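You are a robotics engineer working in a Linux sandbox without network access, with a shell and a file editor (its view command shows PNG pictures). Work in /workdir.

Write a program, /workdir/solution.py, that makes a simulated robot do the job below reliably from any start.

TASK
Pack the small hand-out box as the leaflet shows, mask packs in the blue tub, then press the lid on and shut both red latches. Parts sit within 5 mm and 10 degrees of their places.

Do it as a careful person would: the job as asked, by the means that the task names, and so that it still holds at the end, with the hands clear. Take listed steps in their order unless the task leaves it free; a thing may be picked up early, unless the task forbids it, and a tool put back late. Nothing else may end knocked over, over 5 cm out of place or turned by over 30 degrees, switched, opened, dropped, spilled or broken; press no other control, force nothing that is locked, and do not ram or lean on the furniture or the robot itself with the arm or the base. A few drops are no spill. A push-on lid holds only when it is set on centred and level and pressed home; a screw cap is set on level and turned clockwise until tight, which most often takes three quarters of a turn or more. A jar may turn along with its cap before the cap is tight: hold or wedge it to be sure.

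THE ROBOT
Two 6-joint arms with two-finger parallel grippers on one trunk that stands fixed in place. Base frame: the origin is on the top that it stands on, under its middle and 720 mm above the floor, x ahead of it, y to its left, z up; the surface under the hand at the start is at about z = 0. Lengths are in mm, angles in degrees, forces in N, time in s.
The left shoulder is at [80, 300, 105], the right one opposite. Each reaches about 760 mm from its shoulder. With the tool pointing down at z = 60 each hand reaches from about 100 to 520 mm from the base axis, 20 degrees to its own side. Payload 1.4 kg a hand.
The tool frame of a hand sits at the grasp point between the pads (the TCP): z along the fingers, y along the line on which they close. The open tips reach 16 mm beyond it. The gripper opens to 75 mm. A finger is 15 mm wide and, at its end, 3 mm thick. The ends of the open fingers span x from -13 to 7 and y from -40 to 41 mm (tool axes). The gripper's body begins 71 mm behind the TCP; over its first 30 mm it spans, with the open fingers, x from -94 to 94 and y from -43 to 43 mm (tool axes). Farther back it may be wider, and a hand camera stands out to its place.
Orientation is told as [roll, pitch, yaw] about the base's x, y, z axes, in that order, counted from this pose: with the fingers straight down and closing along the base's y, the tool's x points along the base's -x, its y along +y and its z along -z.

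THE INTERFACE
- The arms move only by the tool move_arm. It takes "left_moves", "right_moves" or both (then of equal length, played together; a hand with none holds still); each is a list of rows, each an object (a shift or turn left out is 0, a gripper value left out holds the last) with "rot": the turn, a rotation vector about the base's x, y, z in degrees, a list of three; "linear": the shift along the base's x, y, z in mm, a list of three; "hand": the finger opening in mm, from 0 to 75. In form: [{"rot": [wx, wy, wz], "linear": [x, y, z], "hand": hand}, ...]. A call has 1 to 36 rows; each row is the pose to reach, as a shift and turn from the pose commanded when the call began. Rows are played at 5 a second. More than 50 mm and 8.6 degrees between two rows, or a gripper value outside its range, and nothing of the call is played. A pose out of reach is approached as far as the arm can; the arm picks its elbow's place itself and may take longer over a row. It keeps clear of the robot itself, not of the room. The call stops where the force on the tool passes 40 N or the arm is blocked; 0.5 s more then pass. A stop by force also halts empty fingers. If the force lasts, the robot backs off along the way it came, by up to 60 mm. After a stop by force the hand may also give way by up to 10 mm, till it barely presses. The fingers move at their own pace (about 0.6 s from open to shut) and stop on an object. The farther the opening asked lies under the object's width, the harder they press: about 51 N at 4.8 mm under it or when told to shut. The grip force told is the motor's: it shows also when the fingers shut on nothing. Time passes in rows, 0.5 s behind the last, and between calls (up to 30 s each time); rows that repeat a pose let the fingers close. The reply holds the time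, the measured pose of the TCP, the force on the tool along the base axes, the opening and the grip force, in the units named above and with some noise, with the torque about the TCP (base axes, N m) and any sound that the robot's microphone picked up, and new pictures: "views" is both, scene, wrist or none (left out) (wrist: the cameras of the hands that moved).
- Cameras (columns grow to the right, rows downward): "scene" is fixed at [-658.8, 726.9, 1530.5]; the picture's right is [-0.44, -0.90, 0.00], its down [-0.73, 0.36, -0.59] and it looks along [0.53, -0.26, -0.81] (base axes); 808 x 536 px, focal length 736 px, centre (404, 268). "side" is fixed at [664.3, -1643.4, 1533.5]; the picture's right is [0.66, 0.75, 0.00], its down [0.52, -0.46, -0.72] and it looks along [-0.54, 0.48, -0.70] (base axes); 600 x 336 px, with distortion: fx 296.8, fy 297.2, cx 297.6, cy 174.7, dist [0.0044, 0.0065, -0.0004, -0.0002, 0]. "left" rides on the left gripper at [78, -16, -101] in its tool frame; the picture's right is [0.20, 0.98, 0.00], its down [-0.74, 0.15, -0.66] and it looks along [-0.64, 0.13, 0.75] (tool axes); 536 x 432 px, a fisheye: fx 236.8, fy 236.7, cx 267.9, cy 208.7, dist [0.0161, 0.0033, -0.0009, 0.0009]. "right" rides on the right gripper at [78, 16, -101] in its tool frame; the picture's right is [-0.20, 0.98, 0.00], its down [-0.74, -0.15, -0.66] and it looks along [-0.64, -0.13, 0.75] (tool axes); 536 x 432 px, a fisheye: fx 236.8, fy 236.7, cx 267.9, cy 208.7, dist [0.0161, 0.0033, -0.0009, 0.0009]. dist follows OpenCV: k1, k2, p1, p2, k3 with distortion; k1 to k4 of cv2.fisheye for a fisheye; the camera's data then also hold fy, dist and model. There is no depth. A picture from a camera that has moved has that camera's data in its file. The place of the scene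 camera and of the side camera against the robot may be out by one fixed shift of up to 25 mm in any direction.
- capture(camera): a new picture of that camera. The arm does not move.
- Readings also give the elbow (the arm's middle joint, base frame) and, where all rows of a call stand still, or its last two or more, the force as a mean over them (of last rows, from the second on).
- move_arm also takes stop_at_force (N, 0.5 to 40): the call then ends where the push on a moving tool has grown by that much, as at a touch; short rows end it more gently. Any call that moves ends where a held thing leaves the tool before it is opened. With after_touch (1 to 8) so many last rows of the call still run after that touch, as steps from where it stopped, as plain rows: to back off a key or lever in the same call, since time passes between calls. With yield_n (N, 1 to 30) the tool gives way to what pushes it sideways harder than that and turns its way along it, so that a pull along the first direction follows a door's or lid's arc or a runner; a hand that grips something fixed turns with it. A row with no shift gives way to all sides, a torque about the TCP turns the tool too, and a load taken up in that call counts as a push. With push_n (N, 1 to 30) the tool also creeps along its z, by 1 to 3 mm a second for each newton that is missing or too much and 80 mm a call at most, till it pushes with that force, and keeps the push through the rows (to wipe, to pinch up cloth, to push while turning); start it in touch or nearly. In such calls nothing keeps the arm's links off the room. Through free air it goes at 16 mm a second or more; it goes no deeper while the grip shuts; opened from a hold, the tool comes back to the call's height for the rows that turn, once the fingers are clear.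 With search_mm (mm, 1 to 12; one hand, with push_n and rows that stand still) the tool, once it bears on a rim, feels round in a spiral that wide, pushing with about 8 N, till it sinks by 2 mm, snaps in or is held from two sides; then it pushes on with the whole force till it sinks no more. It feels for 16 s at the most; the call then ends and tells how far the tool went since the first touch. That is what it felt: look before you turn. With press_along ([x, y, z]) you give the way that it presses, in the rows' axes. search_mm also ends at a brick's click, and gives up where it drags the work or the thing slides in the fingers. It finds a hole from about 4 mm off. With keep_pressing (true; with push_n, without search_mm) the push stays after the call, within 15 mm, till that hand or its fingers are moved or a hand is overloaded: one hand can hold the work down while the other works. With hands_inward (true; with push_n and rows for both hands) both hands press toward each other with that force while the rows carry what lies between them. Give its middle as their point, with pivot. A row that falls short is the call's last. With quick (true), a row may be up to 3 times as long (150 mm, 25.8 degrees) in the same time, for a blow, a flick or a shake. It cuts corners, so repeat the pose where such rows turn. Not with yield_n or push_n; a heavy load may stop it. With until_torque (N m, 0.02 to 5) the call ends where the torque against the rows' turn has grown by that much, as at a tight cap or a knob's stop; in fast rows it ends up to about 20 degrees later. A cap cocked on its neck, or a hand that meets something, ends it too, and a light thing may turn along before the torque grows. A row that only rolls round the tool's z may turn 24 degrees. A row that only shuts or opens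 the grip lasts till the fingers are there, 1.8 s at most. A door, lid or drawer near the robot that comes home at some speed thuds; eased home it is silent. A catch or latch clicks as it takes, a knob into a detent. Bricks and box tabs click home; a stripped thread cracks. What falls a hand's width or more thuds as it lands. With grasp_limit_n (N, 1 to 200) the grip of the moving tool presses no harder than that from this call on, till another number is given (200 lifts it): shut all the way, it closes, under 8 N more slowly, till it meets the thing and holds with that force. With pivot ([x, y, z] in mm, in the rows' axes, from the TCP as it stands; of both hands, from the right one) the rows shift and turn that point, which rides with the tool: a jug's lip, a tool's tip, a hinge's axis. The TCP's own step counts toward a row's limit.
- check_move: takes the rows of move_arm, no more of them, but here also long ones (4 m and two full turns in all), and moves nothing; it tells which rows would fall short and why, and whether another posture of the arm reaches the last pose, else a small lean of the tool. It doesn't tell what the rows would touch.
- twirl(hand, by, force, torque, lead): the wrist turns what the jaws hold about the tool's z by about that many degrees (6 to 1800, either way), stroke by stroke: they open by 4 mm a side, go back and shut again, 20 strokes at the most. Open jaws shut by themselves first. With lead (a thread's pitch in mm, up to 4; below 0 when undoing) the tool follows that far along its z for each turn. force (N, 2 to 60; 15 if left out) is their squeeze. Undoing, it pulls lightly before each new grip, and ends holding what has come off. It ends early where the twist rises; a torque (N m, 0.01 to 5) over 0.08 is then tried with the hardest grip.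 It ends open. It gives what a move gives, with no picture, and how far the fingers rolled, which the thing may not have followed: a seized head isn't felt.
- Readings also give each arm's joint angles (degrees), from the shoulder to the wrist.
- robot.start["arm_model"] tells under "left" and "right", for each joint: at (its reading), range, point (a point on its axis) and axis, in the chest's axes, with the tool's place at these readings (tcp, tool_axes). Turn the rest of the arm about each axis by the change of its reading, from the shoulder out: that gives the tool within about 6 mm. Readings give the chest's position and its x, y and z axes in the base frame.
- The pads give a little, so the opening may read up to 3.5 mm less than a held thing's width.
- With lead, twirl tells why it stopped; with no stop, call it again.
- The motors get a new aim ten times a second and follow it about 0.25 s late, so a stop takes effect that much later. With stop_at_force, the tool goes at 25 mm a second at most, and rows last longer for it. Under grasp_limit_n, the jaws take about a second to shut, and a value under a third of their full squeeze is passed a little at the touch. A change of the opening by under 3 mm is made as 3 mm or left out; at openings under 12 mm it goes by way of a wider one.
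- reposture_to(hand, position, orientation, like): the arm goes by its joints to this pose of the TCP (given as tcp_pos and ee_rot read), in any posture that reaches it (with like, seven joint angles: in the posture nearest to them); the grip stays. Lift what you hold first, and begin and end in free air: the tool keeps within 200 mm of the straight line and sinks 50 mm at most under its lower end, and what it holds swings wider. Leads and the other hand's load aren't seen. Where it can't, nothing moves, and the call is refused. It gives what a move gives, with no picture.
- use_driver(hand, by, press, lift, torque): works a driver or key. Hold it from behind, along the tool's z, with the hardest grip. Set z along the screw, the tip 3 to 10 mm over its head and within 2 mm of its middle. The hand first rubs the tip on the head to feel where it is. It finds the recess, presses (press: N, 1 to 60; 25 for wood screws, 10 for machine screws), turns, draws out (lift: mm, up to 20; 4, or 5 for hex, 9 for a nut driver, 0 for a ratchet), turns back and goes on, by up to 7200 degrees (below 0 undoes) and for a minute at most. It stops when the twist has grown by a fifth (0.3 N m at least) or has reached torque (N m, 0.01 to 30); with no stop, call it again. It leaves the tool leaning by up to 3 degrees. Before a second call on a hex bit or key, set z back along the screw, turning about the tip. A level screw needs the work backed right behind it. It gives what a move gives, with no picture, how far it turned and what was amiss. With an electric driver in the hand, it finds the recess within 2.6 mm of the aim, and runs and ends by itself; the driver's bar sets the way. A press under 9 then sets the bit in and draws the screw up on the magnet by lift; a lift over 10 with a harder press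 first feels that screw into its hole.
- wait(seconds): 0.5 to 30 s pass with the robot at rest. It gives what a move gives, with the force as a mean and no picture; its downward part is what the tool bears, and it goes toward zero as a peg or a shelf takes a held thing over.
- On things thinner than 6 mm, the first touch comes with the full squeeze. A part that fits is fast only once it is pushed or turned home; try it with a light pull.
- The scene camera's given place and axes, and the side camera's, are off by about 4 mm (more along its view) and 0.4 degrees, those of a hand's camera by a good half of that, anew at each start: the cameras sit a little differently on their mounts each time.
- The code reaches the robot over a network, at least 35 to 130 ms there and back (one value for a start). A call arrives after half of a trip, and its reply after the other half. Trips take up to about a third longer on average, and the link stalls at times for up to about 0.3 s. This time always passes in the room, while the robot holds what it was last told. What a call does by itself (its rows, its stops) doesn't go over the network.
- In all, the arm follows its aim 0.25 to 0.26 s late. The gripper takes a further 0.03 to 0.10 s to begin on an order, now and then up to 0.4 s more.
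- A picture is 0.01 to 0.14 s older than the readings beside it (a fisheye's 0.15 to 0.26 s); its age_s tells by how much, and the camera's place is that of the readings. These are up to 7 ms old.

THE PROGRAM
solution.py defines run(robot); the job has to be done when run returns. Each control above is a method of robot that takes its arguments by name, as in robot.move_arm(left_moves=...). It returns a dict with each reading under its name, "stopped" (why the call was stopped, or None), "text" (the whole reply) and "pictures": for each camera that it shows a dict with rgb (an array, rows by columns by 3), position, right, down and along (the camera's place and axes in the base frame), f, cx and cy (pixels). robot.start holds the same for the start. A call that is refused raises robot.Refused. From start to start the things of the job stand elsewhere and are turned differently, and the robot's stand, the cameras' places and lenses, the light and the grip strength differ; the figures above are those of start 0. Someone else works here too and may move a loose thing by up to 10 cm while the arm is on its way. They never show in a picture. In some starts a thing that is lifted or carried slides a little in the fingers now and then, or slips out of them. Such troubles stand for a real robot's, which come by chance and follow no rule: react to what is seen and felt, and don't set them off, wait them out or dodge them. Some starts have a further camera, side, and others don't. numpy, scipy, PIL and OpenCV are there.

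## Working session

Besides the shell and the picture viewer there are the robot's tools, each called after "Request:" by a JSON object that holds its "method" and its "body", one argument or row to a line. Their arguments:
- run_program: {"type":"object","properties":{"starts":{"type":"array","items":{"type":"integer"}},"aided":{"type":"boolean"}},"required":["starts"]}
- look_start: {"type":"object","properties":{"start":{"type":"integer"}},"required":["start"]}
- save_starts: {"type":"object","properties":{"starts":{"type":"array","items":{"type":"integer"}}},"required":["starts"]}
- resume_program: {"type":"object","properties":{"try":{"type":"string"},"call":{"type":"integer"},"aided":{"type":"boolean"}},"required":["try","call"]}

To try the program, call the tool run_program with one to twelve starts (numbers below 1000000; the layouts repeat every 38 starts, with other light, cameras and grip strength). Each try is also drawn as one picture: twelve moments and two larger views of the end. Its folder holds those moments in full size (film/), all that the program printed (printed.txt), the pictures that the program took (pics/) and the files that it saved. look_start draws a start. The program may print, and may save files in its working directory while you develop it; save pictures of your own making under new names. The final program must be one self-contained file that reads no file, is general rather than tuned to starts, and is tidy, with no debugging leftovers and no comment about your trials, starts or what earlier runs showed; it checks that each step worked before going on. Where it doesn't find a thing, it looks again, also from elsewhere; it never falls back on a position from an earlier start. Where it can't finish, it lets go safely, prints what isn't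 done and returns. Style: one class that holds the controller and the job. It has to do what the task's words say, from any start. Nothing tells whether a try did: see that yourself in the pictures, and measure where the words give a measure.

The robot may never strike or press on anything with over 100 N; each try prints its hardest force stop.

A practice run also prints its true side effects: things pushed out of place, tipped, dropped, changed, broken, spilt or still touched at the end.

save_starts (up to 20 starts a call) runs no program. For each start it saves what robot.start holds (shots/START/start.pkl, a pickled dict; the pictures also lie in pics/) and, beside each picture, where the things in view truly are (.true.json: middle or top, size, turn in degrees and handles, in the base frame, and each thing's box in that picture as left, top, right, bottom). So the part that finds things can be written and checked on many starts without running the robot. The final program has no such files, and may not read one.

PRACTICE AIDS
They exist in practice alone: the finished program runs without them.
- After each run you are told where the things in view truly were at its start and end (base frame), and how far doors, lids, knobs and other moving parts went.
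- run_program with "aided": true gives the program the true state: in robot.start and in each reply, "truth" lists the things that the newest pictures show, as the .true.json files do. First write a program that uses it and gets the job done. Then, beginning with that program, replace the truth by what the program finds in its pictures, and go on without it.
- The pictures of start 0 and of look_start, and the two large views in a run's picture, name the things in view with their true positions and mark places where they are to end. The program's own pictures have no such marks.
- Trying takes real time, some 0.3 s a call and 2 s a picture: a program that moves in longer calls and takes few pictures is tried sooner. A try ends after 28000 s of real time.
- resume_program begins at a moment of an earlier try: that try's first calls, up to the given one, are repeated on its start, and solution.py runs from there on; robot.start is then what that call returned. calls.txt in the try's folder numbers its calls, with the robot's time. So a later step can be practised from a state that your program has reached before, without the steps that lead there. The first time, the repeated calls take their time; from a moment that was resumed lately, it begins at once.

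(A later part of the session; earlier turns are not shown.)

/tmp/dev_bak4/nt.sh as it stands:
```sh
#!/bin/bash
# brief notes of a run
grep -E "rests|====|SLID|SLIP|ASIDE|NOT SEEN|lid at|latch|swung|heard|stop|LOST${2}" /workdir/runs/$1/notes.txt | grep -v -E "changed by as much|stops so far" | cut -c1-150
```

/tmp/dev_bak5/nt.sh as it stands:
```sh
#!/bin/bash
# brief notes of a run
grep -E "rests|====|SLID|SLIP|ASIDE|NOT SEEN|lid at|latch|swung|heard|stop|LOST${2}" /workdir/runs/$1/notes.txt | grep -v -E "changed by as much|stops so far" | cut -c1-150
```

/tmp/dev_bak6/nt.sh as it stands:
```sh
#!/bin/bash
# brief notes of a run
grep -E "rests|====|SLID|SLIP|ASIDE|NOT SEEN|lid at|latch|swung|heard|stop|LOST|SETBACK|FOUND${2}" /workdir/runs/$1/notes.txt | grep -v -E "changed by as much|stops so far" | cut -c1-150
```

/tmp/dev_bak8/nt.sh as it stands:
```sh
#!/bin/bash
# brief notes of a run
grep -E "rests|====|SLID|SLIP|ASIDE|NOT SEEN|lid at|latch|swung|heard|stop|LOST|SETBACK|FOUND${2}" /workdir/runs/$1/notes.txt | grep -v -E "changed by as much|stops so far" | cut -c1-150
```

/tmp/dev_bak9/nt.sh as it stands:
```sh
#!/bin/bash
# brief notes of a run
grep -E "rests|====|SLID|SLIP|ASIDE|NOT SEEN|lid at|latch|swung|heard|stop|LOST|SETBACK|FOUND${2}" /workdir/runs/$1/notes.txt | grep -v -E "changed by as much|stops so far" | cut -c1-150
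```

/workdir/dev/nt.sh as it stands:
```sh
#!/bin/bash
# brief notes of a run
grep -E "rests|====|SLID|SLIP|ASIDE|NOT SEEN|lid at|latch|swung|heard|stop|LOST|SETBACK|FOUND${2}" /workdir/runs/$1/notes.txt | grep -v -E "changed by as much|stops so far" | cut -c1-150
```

View /workdir/dev/v/ends.png

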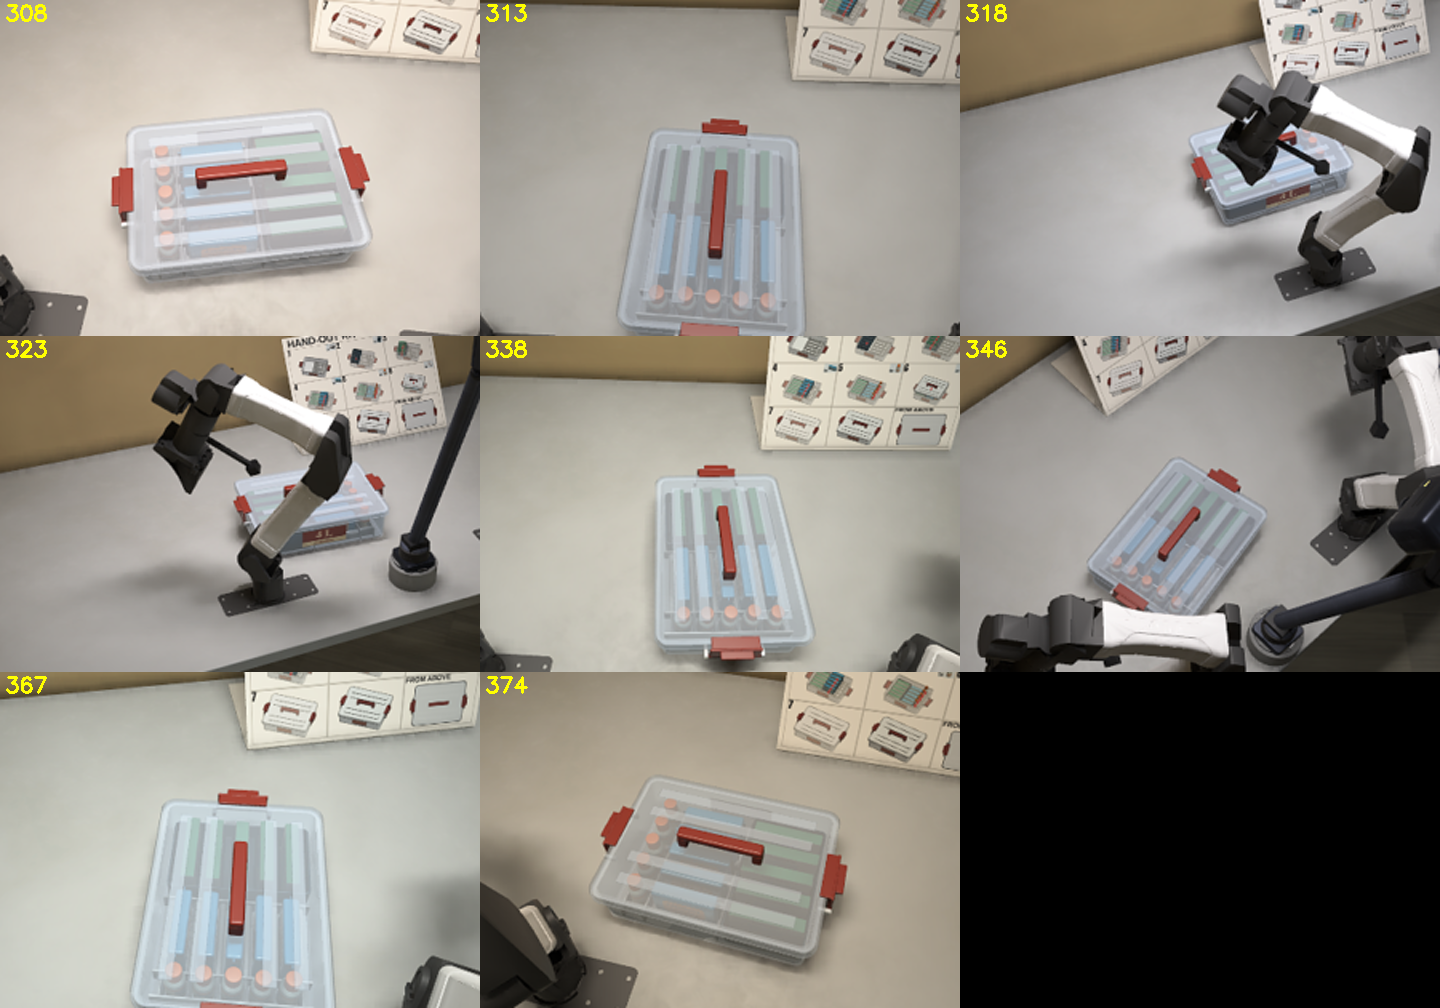

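```bash
cd /workdir/dev; wc -l *.py; bash nt.sh 047_start308 "|latch|swing" | tail -50
```

```text
    20 a.py
    27 ba0.py
   122 ba1.py
    16 build.py
    33 cam.py
   159 core.py
   135 devrun.py
     6 e.py
     4 ed.py
    21 ends.py
    27 err1.py
    29 ex1.py
    64 ex2.py
    40 ex3.py
    53 ex4.py
    59 ex5.py
    29 ex6.py
    57 ex7.py
    32 ex8.py
     5 final.py
   399 find.py
    17 fing.py
    48 geo.py
    60 gfit.py
   780 job.py
    62 kin.py
    24 lg.py
     9 lk.py
    10 pk.py
   538 plan.py
    56 replay.py
    14 run1.py
    19 run2.py
    51 run3.py
   473 see.py
   113 shapes.py
    29 t1.py
    27 t10.py
    18 t11.py
    27 t12.py
    47 t13.py
    23 t14.py
    15 t15.py
    24 t16.py
    17 t17.py
    15 t18.py
    14 t19.py
    21 t2.py
    24 t20.py
    16 t21.py
    19 t22.py
    51 t23.py
    22 t24.py
    26 t25.py
    12 t26.py
    18 t27.py
    17 t28.py
    15 t29.py
    29 t3.py
     5 t30.py
    22 t31.py
    30 t32.py
     5 t33.py
    16 t34.py
    20 t35.py
    16 t36.py
    19 t37.py
    13 t38.py
    10 t39.py
    12 t4.py
    21 t40.py
    12 t41.py
     8 t42.py
    19 t43.py
    21 t44.py
     9 t45.py
     8 t46.py
    13 t47.py
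    13 t48.py
    27 t49.py
    18 t5.py
    16 t50.py
    25 t51.py
    14 t52.py
    22 t53.py
    20 t54.py
    20 t55.py
    18 t56.py
    21 t57.py
    21 t58.py
     6 t59.py
    11 t6.py
    20 t60.py
    16 t61.py
     6 t62.py
    24 t63.py
    39 t64.py
    16 t65.py
    15 t7.py
    10 t70.py
    11 t71.py
    21 t72.py
     7 t73.py
    16 t74.py
    12 t75.py
    17 t76.py
    20 t77.py
    24 t8.py
    28 t9.py
    46 tv.py
    69 vis.py
    39 vw.py
  5124 total
256 TEXT ['heard: snap']
259 776 rests [ 0.8  1.2 -1.2] 1.4 True ([77], 0.85, 155)
259 776 ==== latch left [213.4 173.5]
260 783 latch 92.0 [22.5 -1.  -0.3] 0.8
261 787 latch -14.0 [-17.   -2.5   0. ] 0.9
261 787 ==== latch right [ 290.8 -145.6]
263 796 latch -10.5 [-2.  -4.   0.5] 1.0
269 811    swung 39.9 [ 2.3  1.2 -3.3] [ 3.3 -3.  -4.4]
271 816 latch 80.5 [ 0. -1. -0.] 0.9
277 TEXT ['heard: click']
279 831 latch 88.0 [-0.5 -2.   0. ] 1.0
279 831 ==== latch left [212.5 180. ]
281 840 latch 92.0 [24.  -0.  -0.2] 0.7
282 844 latch -14.0 [-17.   -2.5   0. ] 0.9
282 844 ==== latch left [214.3 176. ]
283 848 latch 92.0 [24.5 -0.5 -0. ] 0.7
284 853 latch -14.0 [-1.  -2.5  0. ] 1.0
284 853 ==== latch left [211.6 177.2]
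285 857 latch 92.0 [23.5 -0.  -0. ] 0.7
286 863 latch -14.0 [-24.5  -3.    0. ] 0.9
286 863 ==== latch left [214.9 175.9]
287 867 latch 92.0 [25.  -0.  -0.3] 0.7
288 872 latch -13.0 [-1.  -2.   0.3] 1.0
288 872 ==== latch left [212.2 176.8]
289 876 latch 92.0 [24. -0.  0.] 0.6
290 880 latch -14.0 [-33.   -1.    0.2] 0.9
290 880 ==== latch left [214.9 175.9]
291 885 latch 92.0 [24.5 -1.   0. ] 0.7
292 889 latch -14.0 [-32.5  -1.5   0. ] 0.9
292 889 ==== latch left [216.  176.6]
293 894 latch 92.0 [24.5  0.  -0. ] 0.7
294 898 latch -11.5 [-1.  -2.5  0. ] 1.0
294 898 ==== latch left [213.8 176.4]
295 903 latch 92.0 [24.  1.  0.] 0.7
296 909 latch -14.0 [-32.   -1.5   0. ] 1.0
296 909 ==== latch left [216.2 175. ]
297 913 latch 92.0 [25. -0.  0.] 0.8
298 918 latch -12.5 [-0.5 -2.   0. ] 1.0
298 918 ==== latch left [214.1 173.8]
299 922 latch 92.0 [24.5 -0.5 -0. ] 0.7
300 927 latch -14.0 [-32.5  -1.    0. ] 0.9
300 927 ==== latch left [216.5 174.2]
301 931 latch 92.0 [25.  -0.5  0. ] 0.7
302 936 latch -14.0 [-32.5  -1.    0. ] 0.9
302 936 ==== latch left [217.4 173.4]
303 940 latch -3.5 [-1.  -1.5  0. ] 0.9
309 954    swung 37.3 [ 1.  -0.3 -1.5] [ 1.   5.1 -2.1]
311 960 latch 79.5 [-0.5 -1.5  0. ] 0.9
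317 TEXT ['heard: click']
319 975 latch 88.5 [ 0.5 -1.   0. ] 1.0
```

```bash
cd /workdir/dev; cat job.py
```

```text
from plan import *

# ---------------------------------------------------------------- the job

ORDER = ('tub', 'mask', 'wipes', 'bottle', 'lid')
# Where each kind belongs: what takes it, and its places there.
PLACES = {'tub': ('box', [flat(-79, 0, 0, 4)]), 'mask': ('tub', [flat(0, y, 0, 3) for y in SLOTS]),
          'wipes': ('box', [flat(33.3, y, 0, 4) for y in SLOTS]), 'bottle': ('box', [flat(103.2, y, 0, 4) for y in SLOTS]),
          'lid': ('box', [flat(0, 0, 0, SEAT)])}
SQUEEZE = {'tub': 25, 'mask': 20, 'wipes': 32, 'bottle': 25, 'lid': 50, 'box': 25}
# Where a thing that has caught on an edge is aimed in the next tries.
DODGES = [(0, 0, 0), (0, 0, 0), (2, 2, 0), (-2, -2, 0)]
# The joints' stiffness in N m per radian.
STIFFNESS = np.array([200, 300, 300, 10, 12, 7])
# Poses to look over the table from, as polar() takes them.
VIEWS = [(-15, 330, 300, -28, 100), (-55, 330, 300, -28, 100), (-50, 260, 165, 0, 0), (-45, 330, 300, -28, -100),
         (-10, 330, 300, -28, -100), (0, 230, 260, -25, 0)]
VIEWS = {'left': [(65, 300, 290, -27, 100), (25, 300, 290, -27, 100)] + VIEWS + [(35, 160, 160, -3, 40)],
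         'right': [(5, 300, 290, -27, 100)] + VIEWS + [(10, 160, 160, -3, 40)]}
VIEWS = {hand: [polar(hand, *view) for view in views] for hand, views in VIEWS.items()}
# Where an idle hand waits: drawn in, or reaching out when the other hand works near the arms' feet.
PARK = {'left': [(50, 160, 230, -27, 0), (40, 330, 230, -27, 0)], 'right': [(28, 160, 230, -27, 0), (22, 330, 230, -27, 0)]}
# So many steps may be spent on each part of the job, and so often may an arm find no way.
PATIENCE, HINDRANCES = 16, 3


class Setback(Exception):
    """A step can't be taken to its end. The next one starts from what is known then."""


def paced(poses, speed):
    """The way along the poses, in steps that start and end gently."""
    steps = np.array([gap(b, a) for a, b in zip(poses, poses[1:])])
    lengths = np.maximum(norm(steps[:, :3] * (1, 1, 1.7)) / 46, norm(steps[:, 3:]) / 8) / speed + 1e-6
    run, n = np.r_[0, np.cumsum(lengths)], 1
    while True:
        rates = np.minimum(np.minimum(np.arange(1, n + 1) / 3, np.arange(n, 0, -1) / 4), 1)
        if rates.sum() >= run[-1]:
            break
        n += 1
    ends = np.cumsum(rates) * run[-1] / rates.sum()
    return poses[:1] + [nudge(poses[k], steps[k] * (s - run[k]) / lengths[k]) for s, k in zip(ends, np.searchsorted(run[1:-1], ends))]


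def stepped(poses):
    """The poses after the first, with more between them where a step is too long for one row."""
    rows = []
    for a, b in zip(poses, poses[1:]):
        d = gap(b, a)
        n = int(max(norm(d[:3]) / 48, norm(d[3:]) / 8.2)) + 1
        rows += [nudge(a, d * k / n) for k in range(1, n + 1)]
    return rows


class Packer:
    """Drives the arms and does the job."""

    def __init__(self, robot):
        self.robot, self.reply = robot, robot.start
        self.scene = Planner(robot.start)
        self.slack = {hand: np.zeros(6) for hand in SIDE}
        self.parked, self.heard, self.last_seen, self.hindrances = {}, set(), None, 0
        self.home, self.astray, self.reassured, self.unlatched = None, False, None, list(turns('lid'))

    def note(self, *what):  #D
        self.robot.write('%d %.0f' % (self.robot.calls, self.reply['t']), *[np.round(w, 1) if isinstance(w, (np.ndarray, float)) else w for w in what])  #D

    # ------------------------------------------------------------ moving

    def read(self, hand):
        return read_pose(self.reply, hand)

    def tool(self, hand):
        """Where a tool really is."""
        return nudge(self.scene.true_pose(hand, ik(hand, self.read(hand))), self.slack[hand])

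    def reading(self, hand, T):
        """What a tool's pose reads when it really is at T."""
        return fk(hand, np.clip(self.scene.joints_for(hand, nudge(T, -self.slack[hand])), LOW, HIGH))

    def width(self, hand):
        return self.reply[hand + '_width']

    def held(self, hand):
        return next((thing for thing in self.scene.things if thing.holder == hand and thing.grip), None)

    def bulk(self, hand):
        """Points on a hand and on its load."""
        thing, points = self.held(hand), hand_points(self.width(hand))
        return np.vstack([points, thing_points(thing, thing.T) + (0, 0, 0, 20 * thing.knocked)]) if thing else points

    def force(self, hand):
        return np.array(self.reply.get(hand + '_mean force', self.reply[hand + '_ft_force']))

    def touch(self, hand):
        """The growth of force that tells a touch: the straighter the elbow, the more of the joints' friction shows as force."""
        return float(6.4 / max(np.sin(np.radians(ik(hand, self.read(hand))[2] - 14)), 0.4))

    def play(self, hand, poses, width=None, look=False, **stops):
        """Sends an arm along poses, given as it reads them; the first stands for where it is. Tells whether it got through."""
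        base, poses = poses[0], stepped(poses + poses[-1:] * (3 if look else 0))
        self.parked.pop(hand, None)
        while poses:
            rows = np.array([gap(T, base) for T in poses[:36]])
            rows = rows[np.cumsum(norm(rows[:, 3:]) > 170) == 0]
            moves = [dict(linear=row[:3].tolist(), rot=row[3:].tolist()) for row in rows]
            if width is not None:
                moves[0]['hand'] = float(np.clip(width, 0, 75))
            base, poses = poses[len(rows) - 1], poses[len(rows):]
            self.reply = self.robot.move_arm(**{hand + '_moves': moves}, views='wrist' if look and not poses else 'none', **stops)
            self.heard.update(re.findall(r'\w+', ' '.join(re.findall('heard:.*', self.reply['text']))))
            short = self.reply['stopped'] or 'out of reach' in self.reply['text']
            if short:  #D
                self.note('stop', str(self.reply['stopped'] or [r for k, r in self.reply.items() if 'reach' in k])[:85], gap(self.read(hand), base), self.reply[hand + '_ft_force'])  #D
            self.mind_load(hand)
            if short:
                return False
        return True

    def mind_load(self, hand):
        """Checks that the fingers still have their load. If not, it is to be looked for."""
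        thing = self.held(hand)
        if thing and 'left the tool' in (self.reply['stopped'] or ''):
            self.reply = self.robot.wait(seconds=1)
        if thing and self.width(hand) < 0.45 * thing.grip.thickness:
            self.note('SLIPPED', thing.kind, self.tool(hand)[:3, 3], self.heard)  #D
            self.forget(thing, self.tool(hand))
            raise Setback(f'a {thing.kind} slipped out of the fingers')

    def go(self, hand, way, speed=1.0, width=None, look=False, wind=False):
        """Takes a tool through true poses. With wind, the wrist ends turning the way that it will turn when the hand goes down,
        so that its friction doesn't hold it back then."""
        poses, ending = [self.read(hand)] + [self.reading(hand, T) for T in way], []
        if wind:
            q = ik(hand, poses.pop())
            first, *ending = [fk(hand, q + np.eye(6)[3] * share * min(4, HIGH[3] - q[3])) for share in (1, 0.6, 0.2, 0)]
            poses.append(first)
        return self.play(hand, paced(poses, speed) + ending, width, look)

    def travel(self, hand, goal, width=None, look=False, wind=False):
        """Goes over the things on the table to a pose."""
        for stops in range(3):
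            way = self.scene.route(hand, self.tool(hand), self.scene.eased(hand, goal), self.bulk(hand), stops)
            if self.go(hand, way[1:], 1.0, width, look, wind) or norm(gap(self.tool(hand), way[-1])) < 25:
                return
            if 'other arm' not in self.reply['text']:
                self.lift(hand, 30)
            elif other(hand) in self.parked:
                self.park(other(hand), not self.parked[other(hand)])
            else:
                self.swing_out(other(hand))
        self.hindrances += 1
        raise Setback(f'the {hand} arm is hindered')

    def swing_out(self, hand):
        """Turns a whole arm about its foot, away from the other one."""
        q = ik(hand, self.tool(hand))
        way = [fk(hand, q - np.eye(6)[0] * angle) for angle in np.linspace(0, np.clip(q[0] + 20, 5, 40), 6)[1:]]
        self.go(hand, [self.scene.aloft(hand, T, self.bulk(hand)) for T in way])

    def lift(self, hand, rise, look=False):
        """Goes straight up, at least until the hand is clear of all on the table."""
        self.go(hand, self.scene.climb(hand, self.tool(hand), self.bulk(hand), rise)[1:], look=look)

    def sink(self, hand, goal):
        """Goes down to a pose near by, for a picture from there."""
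        self.glide(hand, self.scene.eased(hand, goal), 10, look=True, gently=8)

    def glide(self, hand, goal, pace=6.0, look=False, gently=None):
        """Goes straight to a pose near by. With gently, it stops at that much more than a touch."""
        start = self.read(hand)
        d = gap(self.reading(hand, goal), start)
        n = int(max(norm(d[:3]) / pace, norm(d[3:]) / 4)) + 4
        rates = np.minimum(np.minimum(np.arange(1, n + 1), np.arange(n, 0, -1)), 4)
        shares = np.r_[0, np.cumsum(rates) / rates.sum(), 1]
        stops = {} if gently is None else dict(stop_at_force=self.touch(hand) + gently)
        return self.play(hand, [nudge(start, d * share) for share in shares], look=look, **stops)

    def line_up(self, hand, goal, height, within):
        """Creeps down from a height until the tool is right over goal(0). Joints that keep moving one way trail least."""
        for rise in height - np.arange(0, 7, 2):
            free = self.glide(hand, goal(rise), 2, gently=8)
            off = gap(self.tool(hand), goal(rise))
            self.note('   line', off)  #D
            if not free or norm(off[:2]) < within and norm(off[3:]) < within:
                break

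    def wiggle(self, hand, radius):
        """Rubs round in two circles, twisting a little and bearing down lightly."""
        start = self.read(hand)
        swell = [(a, radius * min(a / 120, 1, (720 - a) / 120)) for a in range(0, 721, 40)]
        self.play(hand, [start] + [nudge(start, np.r_[r * rz(a)[:2, 0], -4, 0, 0, r * rz(1.5 * a)[1, 0] / 4]) for a, r in swell])

    def press(self, hand, slant, rest, sound):
        """Presses down ever harder, and sideways by the share slant, until a sound is heard. rest is the force read in free air.
        The command leads by as much as the joints give, so that the fingertips stay where they are."""
        start = lead = self.read(hand)
        q = ik(hand, start)
        points, axes, tool = chain(hand, q)
        levers = np.cross(axes, apply(tool, (0, 0, TIP)) - points) / 1000
        felt = deeper = 0
        for force in (7, 11, 15, 19, 23, 27, 30, 32):
            if sound in self.heard or norm(self.force(hand)) > 33 or start[2, 3] - self.read(hand)[2, 3] > 18:
                break
            push = slant * np.clip(felt + 2, 0, force) - UP * force
            d = gap(raised(fk(hand, q + np.degrees(levers @ push / STIFFNESS)), -deeper), lead)
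            if not self.play(hand, [nudge(lead, d * share) for share in (0, 0.3, 0.7, 1, 1, 1)]):
                return
            lead, felt = nudge(lead, d), (self.force(hand) - rest)[2]
            self.note('   press', force, deeper, self.force(hand) - rest, gap(self.read(hand), start))  #D
            deeper += np.clip((force - felt) / 4, -2, 2)
        self.play(hand, paced([lead, start], 0.3))

    def fingers(self, hand, width, **limit):
        self.play(hand, [self.read(hand)] * 3, width, **limit)

    def park(self, hand, reaching=False):
        if self.parked.get(hand) != reaching:
            self.travel(hand, polar(hand, *PARK[hand][reaching]))
            self.parked[hand] = reaching

    # ------------------------------------------------------------ looking

    def shot(self, hand):
        if hand not in self.reply['pictures']:
            self.play(hand, [self.read(hand)], look=True)
        return self.scene.shot(hand, self.reply)

    def look(self, hand, unsure=None, wanted=None):
        """Brings the estimate up to date from a hand's picture. Things that are plainly gone from their places are forgotten,
        and so is the wanted one if it doesn't show."""
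        shot, kit = self.shot(hand), self.scene.kit()
        lost = self.scene.follow(shot, unsure)
        self.slack[hand] = shot.slack
        self.note('look', shot.slack, ' '.join('%s%.2f/%d' % (t.kind[:2] + '*' * bool(t.holder), *s) for t, s in shot.shares.items() if s[1] > 14 and (s[0] < 0.6 or t.holder or s[1] > 100)), 'LOST' * sum(not t.packed and (t is wanted or s > 50) for t, s in lost.items()))  #D
        self.robot.looked(self, shot)  #D
        if kit[0] in lost and sum(lost.get(thing, 0) for thing in kit) > 110 and self.reassured != self.missing():
            self.astray = True
            raise Setback('the box is not where it was')
        for thing, size in lost.items():
            if thing not in kit and (thing is wanted or size > 50):
                self.forget(thing, thing.T)
        if wanted in lost:
            raise Setback(f'the {wanted.kind} is not where it was')

    def forget(self, thing, T):
        self.last_seen = T[:3, 3]
        self.scene.remove(thing)

    def scan(self, hand, views):
        """Pictures from each of some poses."""
        self.park(other(hand))
        shots = []
        for view in views:
            self.travel(hand, view, 0, look=True)
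            shots.append(self.shot(hand))
            if self.scene.things and not self.astray:
                self.look(hand)
        return shots

    def survey(self):
        """Finds all the things, and how the arms and cameras differ from their readings."""
        scene = self.scene
        shots = self.scan('left', VIEWS['left']) + self.scan('right', VIEWS['right'])
        box = scene.add('box', np.eye(4), (1, 1, 0.3, 0.1, 0.1, 1))
        if not scene.find_box(shots):
            scene.remove(box)
            raise Setback('the box was not found')
        scene.find_wall(shots)
        for kind in COUNTS:
            scene.find(shots, kind)
        tips = [scene.add('fingers', np.eye(4), np.full(6, 0.3)) for _ in SIDE]
        for thing, hand in zip(tips, SIDE):
            thing.holder = hand
        scene.fit(shots, scene.things, (6, 4, 3, 3))
        for thing in tips:
            scene.remove(thing)
        self.home = raised(box.T, SEAT)
        self.note('survey', scene.wall, *[(t.kind, t.T[:2, 3].round().tolist(), round(heading(t.T))) for t in scene.things])  #D

    def sweep(self, spot):
        """Takes picture after picture of the table, beginning round a spot. Yields the latest few."""
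        def distance(choice):
            hand, T = choice
            ray = T[:3, :3] @ (-0.35, 0, 1)
            return norm((T[:3, 3] - ray * T[2, 3] / ray[2] - spot)[:2]) + 100 * (hand in self.parked)

        shots = []
        for hand, view in sorted([(hand, view) for hand in SIDE for view in VIEWS[hand]], key=distance):
< truncated lines 290-487 >
... for y in sorted((-110, 110), key=lambda y: norm((apply(box.T, (0, y, 0)) - self.tool(hand)[:3, 3])[:2])):
                sides = [self.aim(lid, box, pose((x, y, 0)) @ place) for x in (0, -50, 50, -100, 100)]
                tools = np.array([self.scene.aloft(hand, side(34), self.bulk(hand)) for side in sides])
                fine = (self.scene.faults(tools, self.bulk(hand)) < 30) & (margin(self.scene.readings(hand, tools)) > 1)
                if fine.any():
                    self.hover(hand, lid, sides[np.argmax(fine)], 25)
            self.travel(hand, self.scene.aloft(hand, goal(30), self.bulk(hand)), wind=True)
            self.come_over(hand, lid, goal, ENTRY['lid'])
            rest = self.force(hand)
            self.heard.clear()
            self.glide(hand, goal(-4), 4, gently=0)
            for radius in (0, 6, 11):
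                if radius:
                    self.wiggle(hand, radius)
                self.note('   lid at', radius, gap(self.tool(hand) @ lid.T, goal(0) @ lid.T))  #D
                if self.height(hand, lid, goal) < 6:
                    self.press(hand, np.zeros(3), rest, 'snap')
                if 'snap' in self.heard:
                    return True
        return False

    def stand(self, hand, thing, frame, place):
        """Stands a carried thing on a free spot."""
        goal = self.aim(thing, frame, place)
        if thing.knocked:
            self.travel(hand, self.scene.aloft(hand, goal(40), self.bulk(hand)), wind=True)
            self.sink(hand, goal(35))
        else:
            self.hover(hand, thing, goal, 10)
            self.come_over(hand, thing, goal, 10)
        self.lower(hand, thing, goal, -4, 8, (0, 1, 5))
        rest = raised(laid(thing.kind, self.tool(hand) @ thing.T), place[2, 3] if frame else 0)
        along = unit(np.cross(UP, self.tool(hand)[:3, 1]))
        self.let_go(hand, thing, [rest] + [pose(shift * along) @ rest for shift in (-10, 10, -20, 20) if thing.knocked])

    def let_go(self, hand, thing, guesses):
        """Opens the hand a little, lifts it off to one side and sees in which of the guessed poses the thing has come to rest."""
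        scene = self.scene
        scene.release(thing, self.tool(hand), (2, 2, 1.5, 2, 1.5, 2))
        self.fingers(hand, thing.grip.thickness + 2 * (10 if thing.kind == 'lid' else RELEASE))
        way = scene.climb(hand, self.tool(hand), self.bulk(hand), 35)
        asides = np.array([scene.eased(hand, pose(y * way[-1][:3, 1] * (1, 1, 0) + 10 * UP) @ way[-1]) for y in (-80, 80)])
        self.go(hand, way[1:] + [asides[np.argmin(scene.visit_costs(hand, asides, Room([]), 30, 0))]], look=True)
        self.scene.shaken()
        self.judge(hand, thing, guesses)

    def judge(self, hand, thing, guesses):
        """Finds from the newest picture how a thing rests, and whether that is in its place."""
        container = self.container(thing.kind)
        before = container.T
        self.look(hand, unsure=thing)
        shot = self.shot(hand)
        shot.slack = self.slack[hand]
        if not self.scene.settle(shot, thing, [container.T @ inv(before) @ T for T in guesses]):
            self.note('NOT SEEN', shot.tried)  #D
            self.forget(thing, thing.T)
            return
        shift, turn = self.misfit(thing, thing.T)
        thing.packed = 'snap' in self.heard if thing.kind == 'lid' else norm(shift) < 6 and turn < 8
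        if thing.packed and thing.kind != 'lid':
            self.scene.tie(thing, container, self.nearest_place(thing.kind, thing.T))
        self.note('rests', shift, turn, thing.packed, shot.tried)  #D
        self.robot.looked(self, shot)  #D

    def restings(self, thing, T):
        """The ways a thing near T may rest at its place: right, or a pack with one end up on the slot's wall."""
        place = self.nearest_place(thing.kind, T)
        angle = np.degrees(np.arcsin((ENTRY[thing.kind] - 6) / 100))
        return [place] + [slanted(place, end, angle, -5) for end in (1, -1) if thing.kind in ('mask', 'wipes')]

    def deliver(self, hand, thing, place):
        """Packs a carried thing."""
        if not (self.seat if thing.kind == 'lid' else self.insert)(hand, thing, self.container(thing.kind), place):
            raise Setback(f'a {thing.kind} would not go in')
        self.let_go(hand, thing, self.restings(thing, self.tool(hand) @ thing.T))

    def set_aside(self, thing):
        """Stands a carried thing on the table near by."""
        if thing.knocked and thing.kind != 'bottle':
            thing.T = inv(thing.grip.G)
        self.park(other(thing.holder))
        self.stand(thing.holder, thing, None, self.scene.aside(thing.holder, thing, self.tool(thing.holder)))

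    def pass_over(self, thing):
        """Holds out a thing that was picked up lying, and takes it by its top with the other hand."""
        giver, scene = thing.holder, self.scene
        carry = scene.handover(thing, giver, thing.T, thing.grip.thickness)
        self.note('==== pass', carry.cost, *([] if carry.grip is None else [carry.grip.at, carry.grip.G[0, 2], carry.place[:3, 3], carry.place[2, :3]]))  #D
        if carry.cost == np.inf:
            self.set_aside(thing)
            return
        thing.tries[carry.hand] += 1
        self.park(carry.hand)
        self.travel(giver, carry.place @ inv(thing.T), look=True)
        self.check_load(giver, thing)
        carry.thing = scene.add(thing.kind, self.tool(giver) @ thing.T, (2, 2, 3, 1.5, 1.5, 1.5))
        try:
            self.take(carry)
        finally:
            if carry.thing in scene.things:
                scene.remove(thing if carry.thing.holder else carry.thing)
        if carry.thing.holder:
            self.fingers(giver, thing.grip.opening(0, 9))
            self.glide(giver, self.tool(giver) @ pose((0, 0, -80)), 12)
            self.swing_out(giver)
            self.park(giver)
            self.mind_load(carry.hand)
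            scene.loosen([carry.thing], (1.5, 0.2, 1, 0.3, 3, 0.3), apply(carry.thing.T, carry.grip.at))

    def drag(self, carry, squeeze):
        """Slides a thing over the table."""
        hand, thing = carry.hand, carry.thing
        if not self.reach(carry):
            return
        self.fingers(hand, 0, grasp_limit_n=squeeze)
        hold = inv(thing.T) @ self.tool(hand)
        d = gap(carry.place @ carry.turn, thing.T)
        self.go(hand, [raised(nudge(thing.T, d * f), 1) @ hold for f in np.linspace(0.1, 1, 10)], 0.35)
        self.glide(hand, carry.place @ carry.turn @ hold)
        T = self.tool(hand) @ inv(hold)
        self.note('dragged', gap(T, carry.place @ carry.turn))  #D
        self.fingers(hand, self.scene.opening(thing, carry.grip, carry.lean) + 4)
        thing.T = flat(*T[:2, 3], heading(T), thing.T[2, 3])
        self.scene.doubt(thing, STANDING / 2, anew=True)
        self.glide(hand, self.tool(hand) @ pose((0, 0, -30)), 10, look=True)
        self.look(hand)

    def shift_box(self, carry):
        """Slides the box, by a wall or by the bar on its lid."""
        if carry.cost == np.inf:
            raise Setback('the box is out of reach')
        thing = carry.thing
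        self.note('==== room', carry.hand, carry.cost, carry.grip.at, gap(carry.place, thing.T))  #D
        thing.tries[carry.hand] += 1
        try:
            self.drag(carry, SQUEEZE[thing.kind])
        finally:
            thing.T = thing.T @ inv(carry.turn)

    def advance(self, kind):
        """Makes one trip toward packing the things of a kind. One that sits askew in the box is seen to first."""
        carry = self.scene.make_way()
        if carry:
            self.shift_box(carry)
            return
        places, loose = self.vacant(kind), self.loose(kind)
        askew = [thing for thing in loose if self.scene.in_box(thing)]
        carry = self.scene.choose(askew or loose, places)
        if carry.cost == np.inf:
            next(self.sweep((askew or loose)[0].T[:3, 3]))
            raise Setback(f'a {kind} is out of reach')
        carry.thing.tries[carry.hand] += 1
        if carry.place is None:
            self.note('==== pick', carry.thing.kind, carry.hand, carry.cost, 'lean', carry.lean, 'at', carry.grip.at, carry.grip.G[:3, 2], carry.thing.middle())  #D
            self.take(carry)
            return
        final = any(carry.place is place for place in places)
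        frame = self.container(kind) if final else self.all('box')[0] if carry.place[2, 3] > 9 else None
        place = (inv(frame.T) if frame else np.eye(4)) @ carry.place @ carry.end_turn
        self.note('====', kind, carry.hand, carry.cost, 'lean', carry.lean, 'at', carry.grip.at, carry.thing.T[:2, 3], '->', place[:3, 3], 'drag' * carry.drag)  #D
        if carry.drag:
            self.drag(carry, 10)
        elif self.take(carry):
            if final:
                self.deliver(carry.hand, carry.thing, place)
            else:
                self.stand(carry.hand, carry.thing, frame, place)

    # ------------------------------------------------------------ the latches

    def sight(self, hand, lid, turn):
        """Looks at a latch. Returns its hinge and its angle; the angle is None if the latch doesn't show."""
        shot = self.shot(hand)
        self.scene.doubt(lid, (3, 3, 0.3, 0.1, 0.1, 0.8))
        self.look(hand)
        expected = lid.T @ turn @ HINGE
        hinge, angle, share = self.scene.sight_latch(shot, expected)
        self.note('latch', angle, (inv(expected) @ hinge)[:3, 3], share)  #D
        if share < 0.6:
            return expected, None
        if norm(gap(hinge, expected)) > 8:
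            lid.T = hinge @ inv(turn @ HINGE)
        return hinge, angle

    def swing(self, hand, hinge, R):
        """Lifts a latch up to its catch with the side of the closed fingers."""
        self.go(hand, [hinge @ before_latch(R, 45)], 0.4)
        self.glide(hand, hinge @ before_latch(R, 30))
        if not self.glide(hand, hinge @ before_latch(R, 0), 5, gently=3) and gap(self.tool(hand), hinge @ before_latch(R, 0))[2] > 4:
            return
        self.glide(hand, hinge @ pose((2, 0, 0)) @ behind_latch(R, -12))
        end = hinge @ pose((-3, 0, 0)) @ behind_latch(R, 88)
        arc = [self.reading(hand, hinge @ behind_latch(R, angle)) for angle in range(-10, 89, 7)]
        if self.play(hand, [self.read(hand)] + arc):
            self.glide(hand, end)
        self.note('   swung', overhang(R), hinge[:3, :3].T @ gap(self.tool(hand), end)[:3], self.force(hand))  #D
        self.glide(hand, pose(18 * hinge[:3, 0]) @ self.tool(hand))

    def fasten(self, lid, turn):
        """Shuts one latch: swings it up, then presses on its lip. Tells whether it is home."""
        hinge = lid.T @ turn @ HINGE
        _, hand, swinging, pressing = self.scene.latching(hinge)
        self.note('==== latch', hand, hinge[:2, 3])  #D
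        self.park(other(hand), bool(hinge[0, 3] < 200))
        self.heard.clear()
        self.travel(hand, hinge @ before_latch(swinging, 70), 0, look=True)
        hinge, angle = self.sight(hand, lid, turn)
        if angle is None:
            return False
        if angle < 72:
            self.swing(hand, hinge, swinging)
        self.travel(hand, raised(hinge @ on_latch(pressing, 82), 20), look=True)
        hinge, angle = self.sight(hand, lid, turn)
        if 'click' not in self.heard and (angle or 0) > 68:
            def goal(rise):
                return raised(hinge @ on_latch(pressing, min(angle, 86)), rise)

            self.line_up(hand, goal, 12, 1.5)
            rest = self.force(hand)
            self.glide(hand, goal(-5), 3, gently=0)
            self.note('   touch', hinge[:3, :3].T @ gap(self.tool(hand), goal(0))[:3])  #D
            self.press(hand, -0.42 * hinge[:3, 0], rest, 'click')
            self.lift(hand, 20, look=True)
            angle = self.sight(hand, lid, turn)[1]
        return 'click' in self.heard and (angle or 0) > 62

    def close(self):
        """Makes one move toward shutting the latches. From now on the lid stands for the whole box."""
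        lid = self.all('lid')[0]
        if self.all('box'):
            self.home, lid.tries = min(self.home @ turns('lid'), key=lambda T: norm(gap(T, lid.T))), dict.fromkeys(SIDE, 0)
            for thing in [thing for thing in self.scene.things if thing is not lid]:
                self.scene.remove(thing)
        carry = self.scene.make_room(lid, self.unlatched)
        if carry:
            self.shift_box(carry)
            return
        self.unlatched.reverse()
        if self.fasten(lid, self.unlatched[0]):
            self.unlatched.pop(0)

    def displaced(self):
        """Whether the closed box stands well off its place."""
        off = np.zeros(6) if self.unlatched else gap(self.all('lid')[0].T, self.home)
        return bool(norm(off[:2]) > 38 or abs(off[5]) > 22)

    # ------------------------------------------------------------ the whole job

    def load(self):
        return next((thing for thing in self.scene.things if thing.holder), None)

    def missing(self):
        """What is still to be done, in its order."""
        parts = [kind for kind in ORDER for _ in range(COUNTS[kind] - sum(thing.packed for thing in self.all(kind)))]
        return parts * ('lid' in parts) + ['latch'] * len(self.unlatched) + ['box back in its place'] * self.displaced()

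    def step(self):
        """Does the next thing that the job needs."""
        kind = self.missing()[0]
        if not self.scene.things:
            self.survey()
        elif self.astray:
            self.find_kit()
        elif self.load():
            (self.set_aside if self.load().grip.by_top else self.pass_over)(self.load())
        elif kind == 'latch':
            self.close()
        elif kind not in ORDER:
            self.shift_box(self.scene.bring_home(self.all('lid')[0], self.home))
        elif self.lacking() and (self.last_seen is not None or not self.loose(kind)):
            self.search()
        else:
            self.advance(kind)

    def attempt(self, action, *args):
        """Takes a step. Whatever ends it early, the job goes on from what is known then."""
        try:
            action(*args)
        except Exception as why:
            self.note('SETBACK', why, '' if isinstance(why, Setback) else 'CRASH ' + __import__('traceback').format_exc())  #D
            print('Setback:', why)

    def run(self):
        steps = Counter()
        while self.missing() and steps[len(self.missing())] < PATIENCE and self.hindrances < HINDRANCES:
            self.robot.checkpoint(self)  #D
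            steps[len(self.missing())] += 1
            self.attempt(self.step)
        self.robot.checkpoint(self)  #D
        if self.load():
            self.attempt(self.set_aside, self.load())
        for hand in SIDE:
            self.attempt(self.park, hand)
        print('Not done: ' + ', '.join(self.missing()) if self.missing() else 'The box is packed and shut.')
```

```bash
cd /workdir/dev; sed -n 288,490p job.py
```

```text
        shots = []
        for hand, view in sorted([(hand, view) for hand in SIDE for view in VIEWS[hand]], key=distance):
            shots += self.scan(hand, [view])
            if len(shots) > 1:
                yield shots[-4:]

    def lacking(self):
        return [kind for kind in ORDER if len(self.all(kind)) < COUNTS[kind]]

    def search(self):
        """Looks for one of the things that are missing, first near where one was last seen, and then at it from close by."""
        spot = (300, 0, 0) if self.last_seen is None else self.last_seen
        for shots in self.sweep(spot):
            for kind in self.lacking():
                T = self.scene.spot(shots, kind)
                self.note('spot', kind, [(round(float(f[0]), 2), round(float(f[2]), 2), round(f[3])) for f in self.scene.found], 'none' if T is None else apply(T, MIDDLE[kind]))  #D
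                if T is None:
                    continue
                close = self.scan(*self.scene.viewpoints(apply(T, MIDDLE[kind])))
                T = self.scene.spot(close, kind)
                self.note('spot close', kind, len(close), [(round(float(f[0]), 2), round(float(f[2]), 2), round(f[3])) for f in self.scene.found])  #D
                if T is not None:
                    self.scene.enter(close, kind, T)
                    self.robot.found(self, close)  #D
                    return
        self.last_seen = None
        raise Setback('not found: ' + ', '.join(self.lacking()))

    def find_kit(self):
        """Looks for the box, open or closed, which someone may have moved. Where they have put it is its place from then on.
        If it hasn't moved, it isn't looked for again in this part of the job."""
        scene, box = self.scene, self.scene.kit()[0]
        was = box.T
        for shots in self.sweep(was[:3, 3]):
            if scene.find_box(shots) if box.kind == 'box' else scene.find_closed(shots):
                self.astray, self.home = False, box.T @ inv(was) @ self.home
                self.reassured = self.missing() if norm(gap(box.T, was)) < 12 else None
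                return
        raise Setback('the box was not found')

    # ------------------------------------------------------------ carrying

    def all(self, kind):
        return self.scene.all(kind)

    def loose(self, kind):
        return [thing for thing in self.all(kind) if not thing.packed]

    def container(self, kind):
        return self.all(PLACES[kind][0])[0]

    def vacant(self, kind):
        """The places of a kind that are to be filled next: a row grows from its first thing on."""
        places = [self.container(kind).T @ T for T in PLACES[kind][1]]
        away = [min([norm(t.T[:2, 3] - T[:2, 3]) for t in self.all(kind) if t.packed], default=34) for T in places]
        free = [(a, T) for a, T in zip(away, places) if a > 17]
        return [T for a, T in free if a < min(a for a, _ in free) + 17]

    def nearest_place(self, kind, T):
        places = self.container(kind).T @ np.array([place @ S for place in PLACES[kind][1] for S in turns(kind)])
        return min(places, key=lambda place: norm(gap(T, place)))

    def misfit(self, thing, T):
        """How far a thing at T is from its nearest place: the shift of its middle, and the turn in degrees."""
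        middle, place = pose(MIDDLE[thing.kind]), self.nearest_place(thing.kind, T)
        off = gap(T @ middle, place @ middle)
        return off[:3], norm(off[3:5] if thing.kind == 'bottle' else off[3:])

    def reach(self, carry):
        """Brings the open hand round a thing: down from above, or straight on to one that the other hand holds out.
        Tells whether it got there."""
        hand, thing, grip, scene = carry.hand, carry.thing, carry.grip, self.scene
        thing.T, held_out = thing.T @ carry.turn, self.held(other(hand))
        if not held_out:
            self.park(other(hand))

        def goal(back):
            T = thing.T @ grip.leaned(carry.lean)
            return pose(back * (-T[:3, 2] if held_out else unit(UP - T[:3, 1] * T[2, 1]))) @ T

        opening = scene.opening(thing, grip, carry.lean)
        clear = thing.top() - apply(thing.T, grip.at)[2] + grip.depth + 8
        self.travel(hand, scene.aloft(hand, goal(clear), hand_points(opening)), opening, look=True, wind=True)
        scene.doubt(thing, (8, 8, 0.1, 0.1, 0.1, 3))
        self.look(hand, wanted=thing)
        self.sink(hand, goal(clear + 6))
        scene.doubt(thing, (1, 1, 0.1, 0.1, 0.1, 0.5))
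        self.look(hand, wanted=thing)
        self.note('   over', gap(self.tool(hand), goal(clear + 6)))  #D
        self.line_up(hand, goal, clear, 2.2)
        for _ in range(3):
            self.glide(hand, goal(0), 5, gently=2)
            off = gap(self.tool(hand), goal(0))
            self.note('   at', off)  #D
            if norm(off[:2]) < 3 and -4.5 < off[2] < 2.5:
                return True
        self.glide(hand, goal(clear), 10)
        return False

    def take(self, carry):
        """Picks a thing up. Tells whether the hand has it."""
        hand, thing, grip = carry.hand, carry.thing, carry.grip
        if not self.reach(carry):
            return False
        self.fingers(hand, 0, grasp_limit_n=SQUEEZE[thing.kind])
        self.note('grip', self.width(hand), self.reply[hand + '_gripper_force'])  #D
        if not -6 < self.width(hand) - grip.thickness < 4 + abs(carry.lean) / 5:
            self.fingers(hand, self.scene.opening(thing, grip, carry.lean))
            self.lift(hand, 35)
            self.forget(thing, thing.T)
            return False
        self.scene.grasp(thing, hand, self.tool(hand), grip)
        return True

    def check_load(self, hand, thing):
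        """Looks at a carried thing and at what lies below it."""
        was = thing.T  #D
        slid = self.scene.slid(self.shot(hand), thing)
        if not slid:
            self.scene.loosen([thing], thing.play(), apply(thing.T, thing.grip.at))
        self.look(hand)
        self.note('   in hand', gap(thing.T, was), self.width(hand), 'SLID' * slid)  #D

    @staticmethod
    def aim(thing, frame, place):
        """Tells for each height the tool's pose that holds a thing over a place on the frame (or on the table), as last seen."""
        return lambda rise: raised(frame.T @ place if frame else place, rise) @ inv(thing.T)

    def height(self, hand, thing, goal):
        return gap(self.tool(hand) @ thing.T, goal(0) @ thing.T)[2]

    def hover(self, hand, thing, goal, entry):
        """Carries a thing to above its goal, and looks."""
        self.travel(hand, self.scene.aloft(hand, goal(entry + 9), self.bulk(hand)), look=True, wind=True)
        self.scene.shaken()
        self.check_load(hand, thing)

    def come_over(self, hand, thing, goal, entry):
        """Brings a thing from there to just over the mouth of its place."""
        self.sink(hand, goal(entry + 9))
        self.check_load(hand, thing)
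        self.note('   over', gap(self.tool(hand) @ thing.T, goal(0) @ thing.T))  #D
        self.line_up(hand, goal, entry + 3, 1.2)

    def lower(self, hand, thing, goal, to, within, pushes=(0, 1)):
        """Lowers a thing to a height over its goal, or until it stands. Tells whether it came within so much of that."""
        for push in pushes:
            self.glide(hand, goal(to), 4, gently=push)
            self.note('   down', to, gap(self.tool(hand) @ thing.T, goal(0) @ thing.T))  #D
            if self.height(hand, thing, goal) < to + within:
                return True
        return False

    def enter(self, hand, thing, frame, place, slants):
        """Brings a thing into the mouth of its place. Tells whether it went in. A slant is an end and an angle:
        a pack goes in with that end first, slides down the slot's wall with it until the other end is in too, and is levelled."""
        entry = ENTRY[thing.kind]

        def goal(end, angle, shift):
            return self.aim(thing, frame, slanted(place, end, angle, shift))

        def inside(angle):
            return entry - 14 - 100 * np.sin(np.radians(angle))

        end, angle = next(((end, angle) for end, angle in slants if self.scene.can_visit(
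            hand, thing, [goal(end, angle, -2)(rise) for rise in (inside(angle), entry + 9)])), (0, 0))
        self.note('   slant', end, angle)  #D
        self.hover(hand, thing, goal(end, angle, -4.5), entry)
        self.come_over(hand, thing, goal(end, angle, -4.5), entry)
        entered = self.lower(hand, thing, goal(end, angle, -4.5), entry - 16, 5)
        if entered and end:
            self.glide(hand, goal(end, angle, 5)(entry - 16), 3, gently=3)
            self.note('   leant', gap(self.tool(hand) @ thing.T, goal(end, angle, 0)(entry - 16) @ thing.T))  #D
            self.lower(hand, thing, goal(end, angle, 4), inside(angle), 6)
            self.glide(hand, goal(end, 0, 7)(inside(angle)), 3, gently=3)
            self.note('   leant', gap(self.tool(hand) @ thing.T, goal(end, 0, 0)(inside(angle)) @ thing.T))  #D
        return entered

    def insert(self, hand, thing, frame, place):
        """Lowers a carried thing into its place on the frame. Tells whether it stands as deep as it should."""
        goal, inward = self.aim(thing, frame, place), -np.sign(place[0, 0])
        slants = [(inward, 9), (-inward, 9), (inward, 7), (-inward, 7)]
        for dodge in DODGES:
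            hooked = thing.kind == 'wipes' or thing.kind == 'mask' and thing.knocked
            if self.enter(hand, thing, frame, pose(dodge) @ place, slants * hooked):
                self.lower(hand, thing, goal, -4, 8)
                if self.height(hand, thing, goal) < 8.5:
                    return True
            thing.knocked = True
            self.hover(hand, thing, goal, ENTRY[thing.kind])
            swung = norm(gap(inv(thing.T), thing.grip.G)[3:])
            if swung > 15 and thing.kind != 'bottle' or not self.scene.can_visit(hand, thing, [goal(0), goal(ENTRY[thing.kind])]):
                break
        return False

    def seat(self, hand, lid, box, place):
        """Sets the lid on the box and presses it home. The lid hides the box, so the box is first looked at from either side."""
        goal = self.aim(lid, box, place)
        for _ in range(2):
            for y in sorted((-110, 110), key=lambda y: norm((apply(box.T, (0, y, 0)) - self.tool(hand)[:3, 3])[:2])):
                sides = [self.aim(lid, box, pose((x, y, 0)) @ place) for x in (0, -50, 50, -100, 100)]
                tools = np.array([self.scene.aloft(hand, side(34), self.bulk(hand)) for side in sides])
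                fine = (self.scene.faults(tools, self.bulk(hand)) < 30) & (margin(self.scene.readings(hand, tools)) > 1)
```

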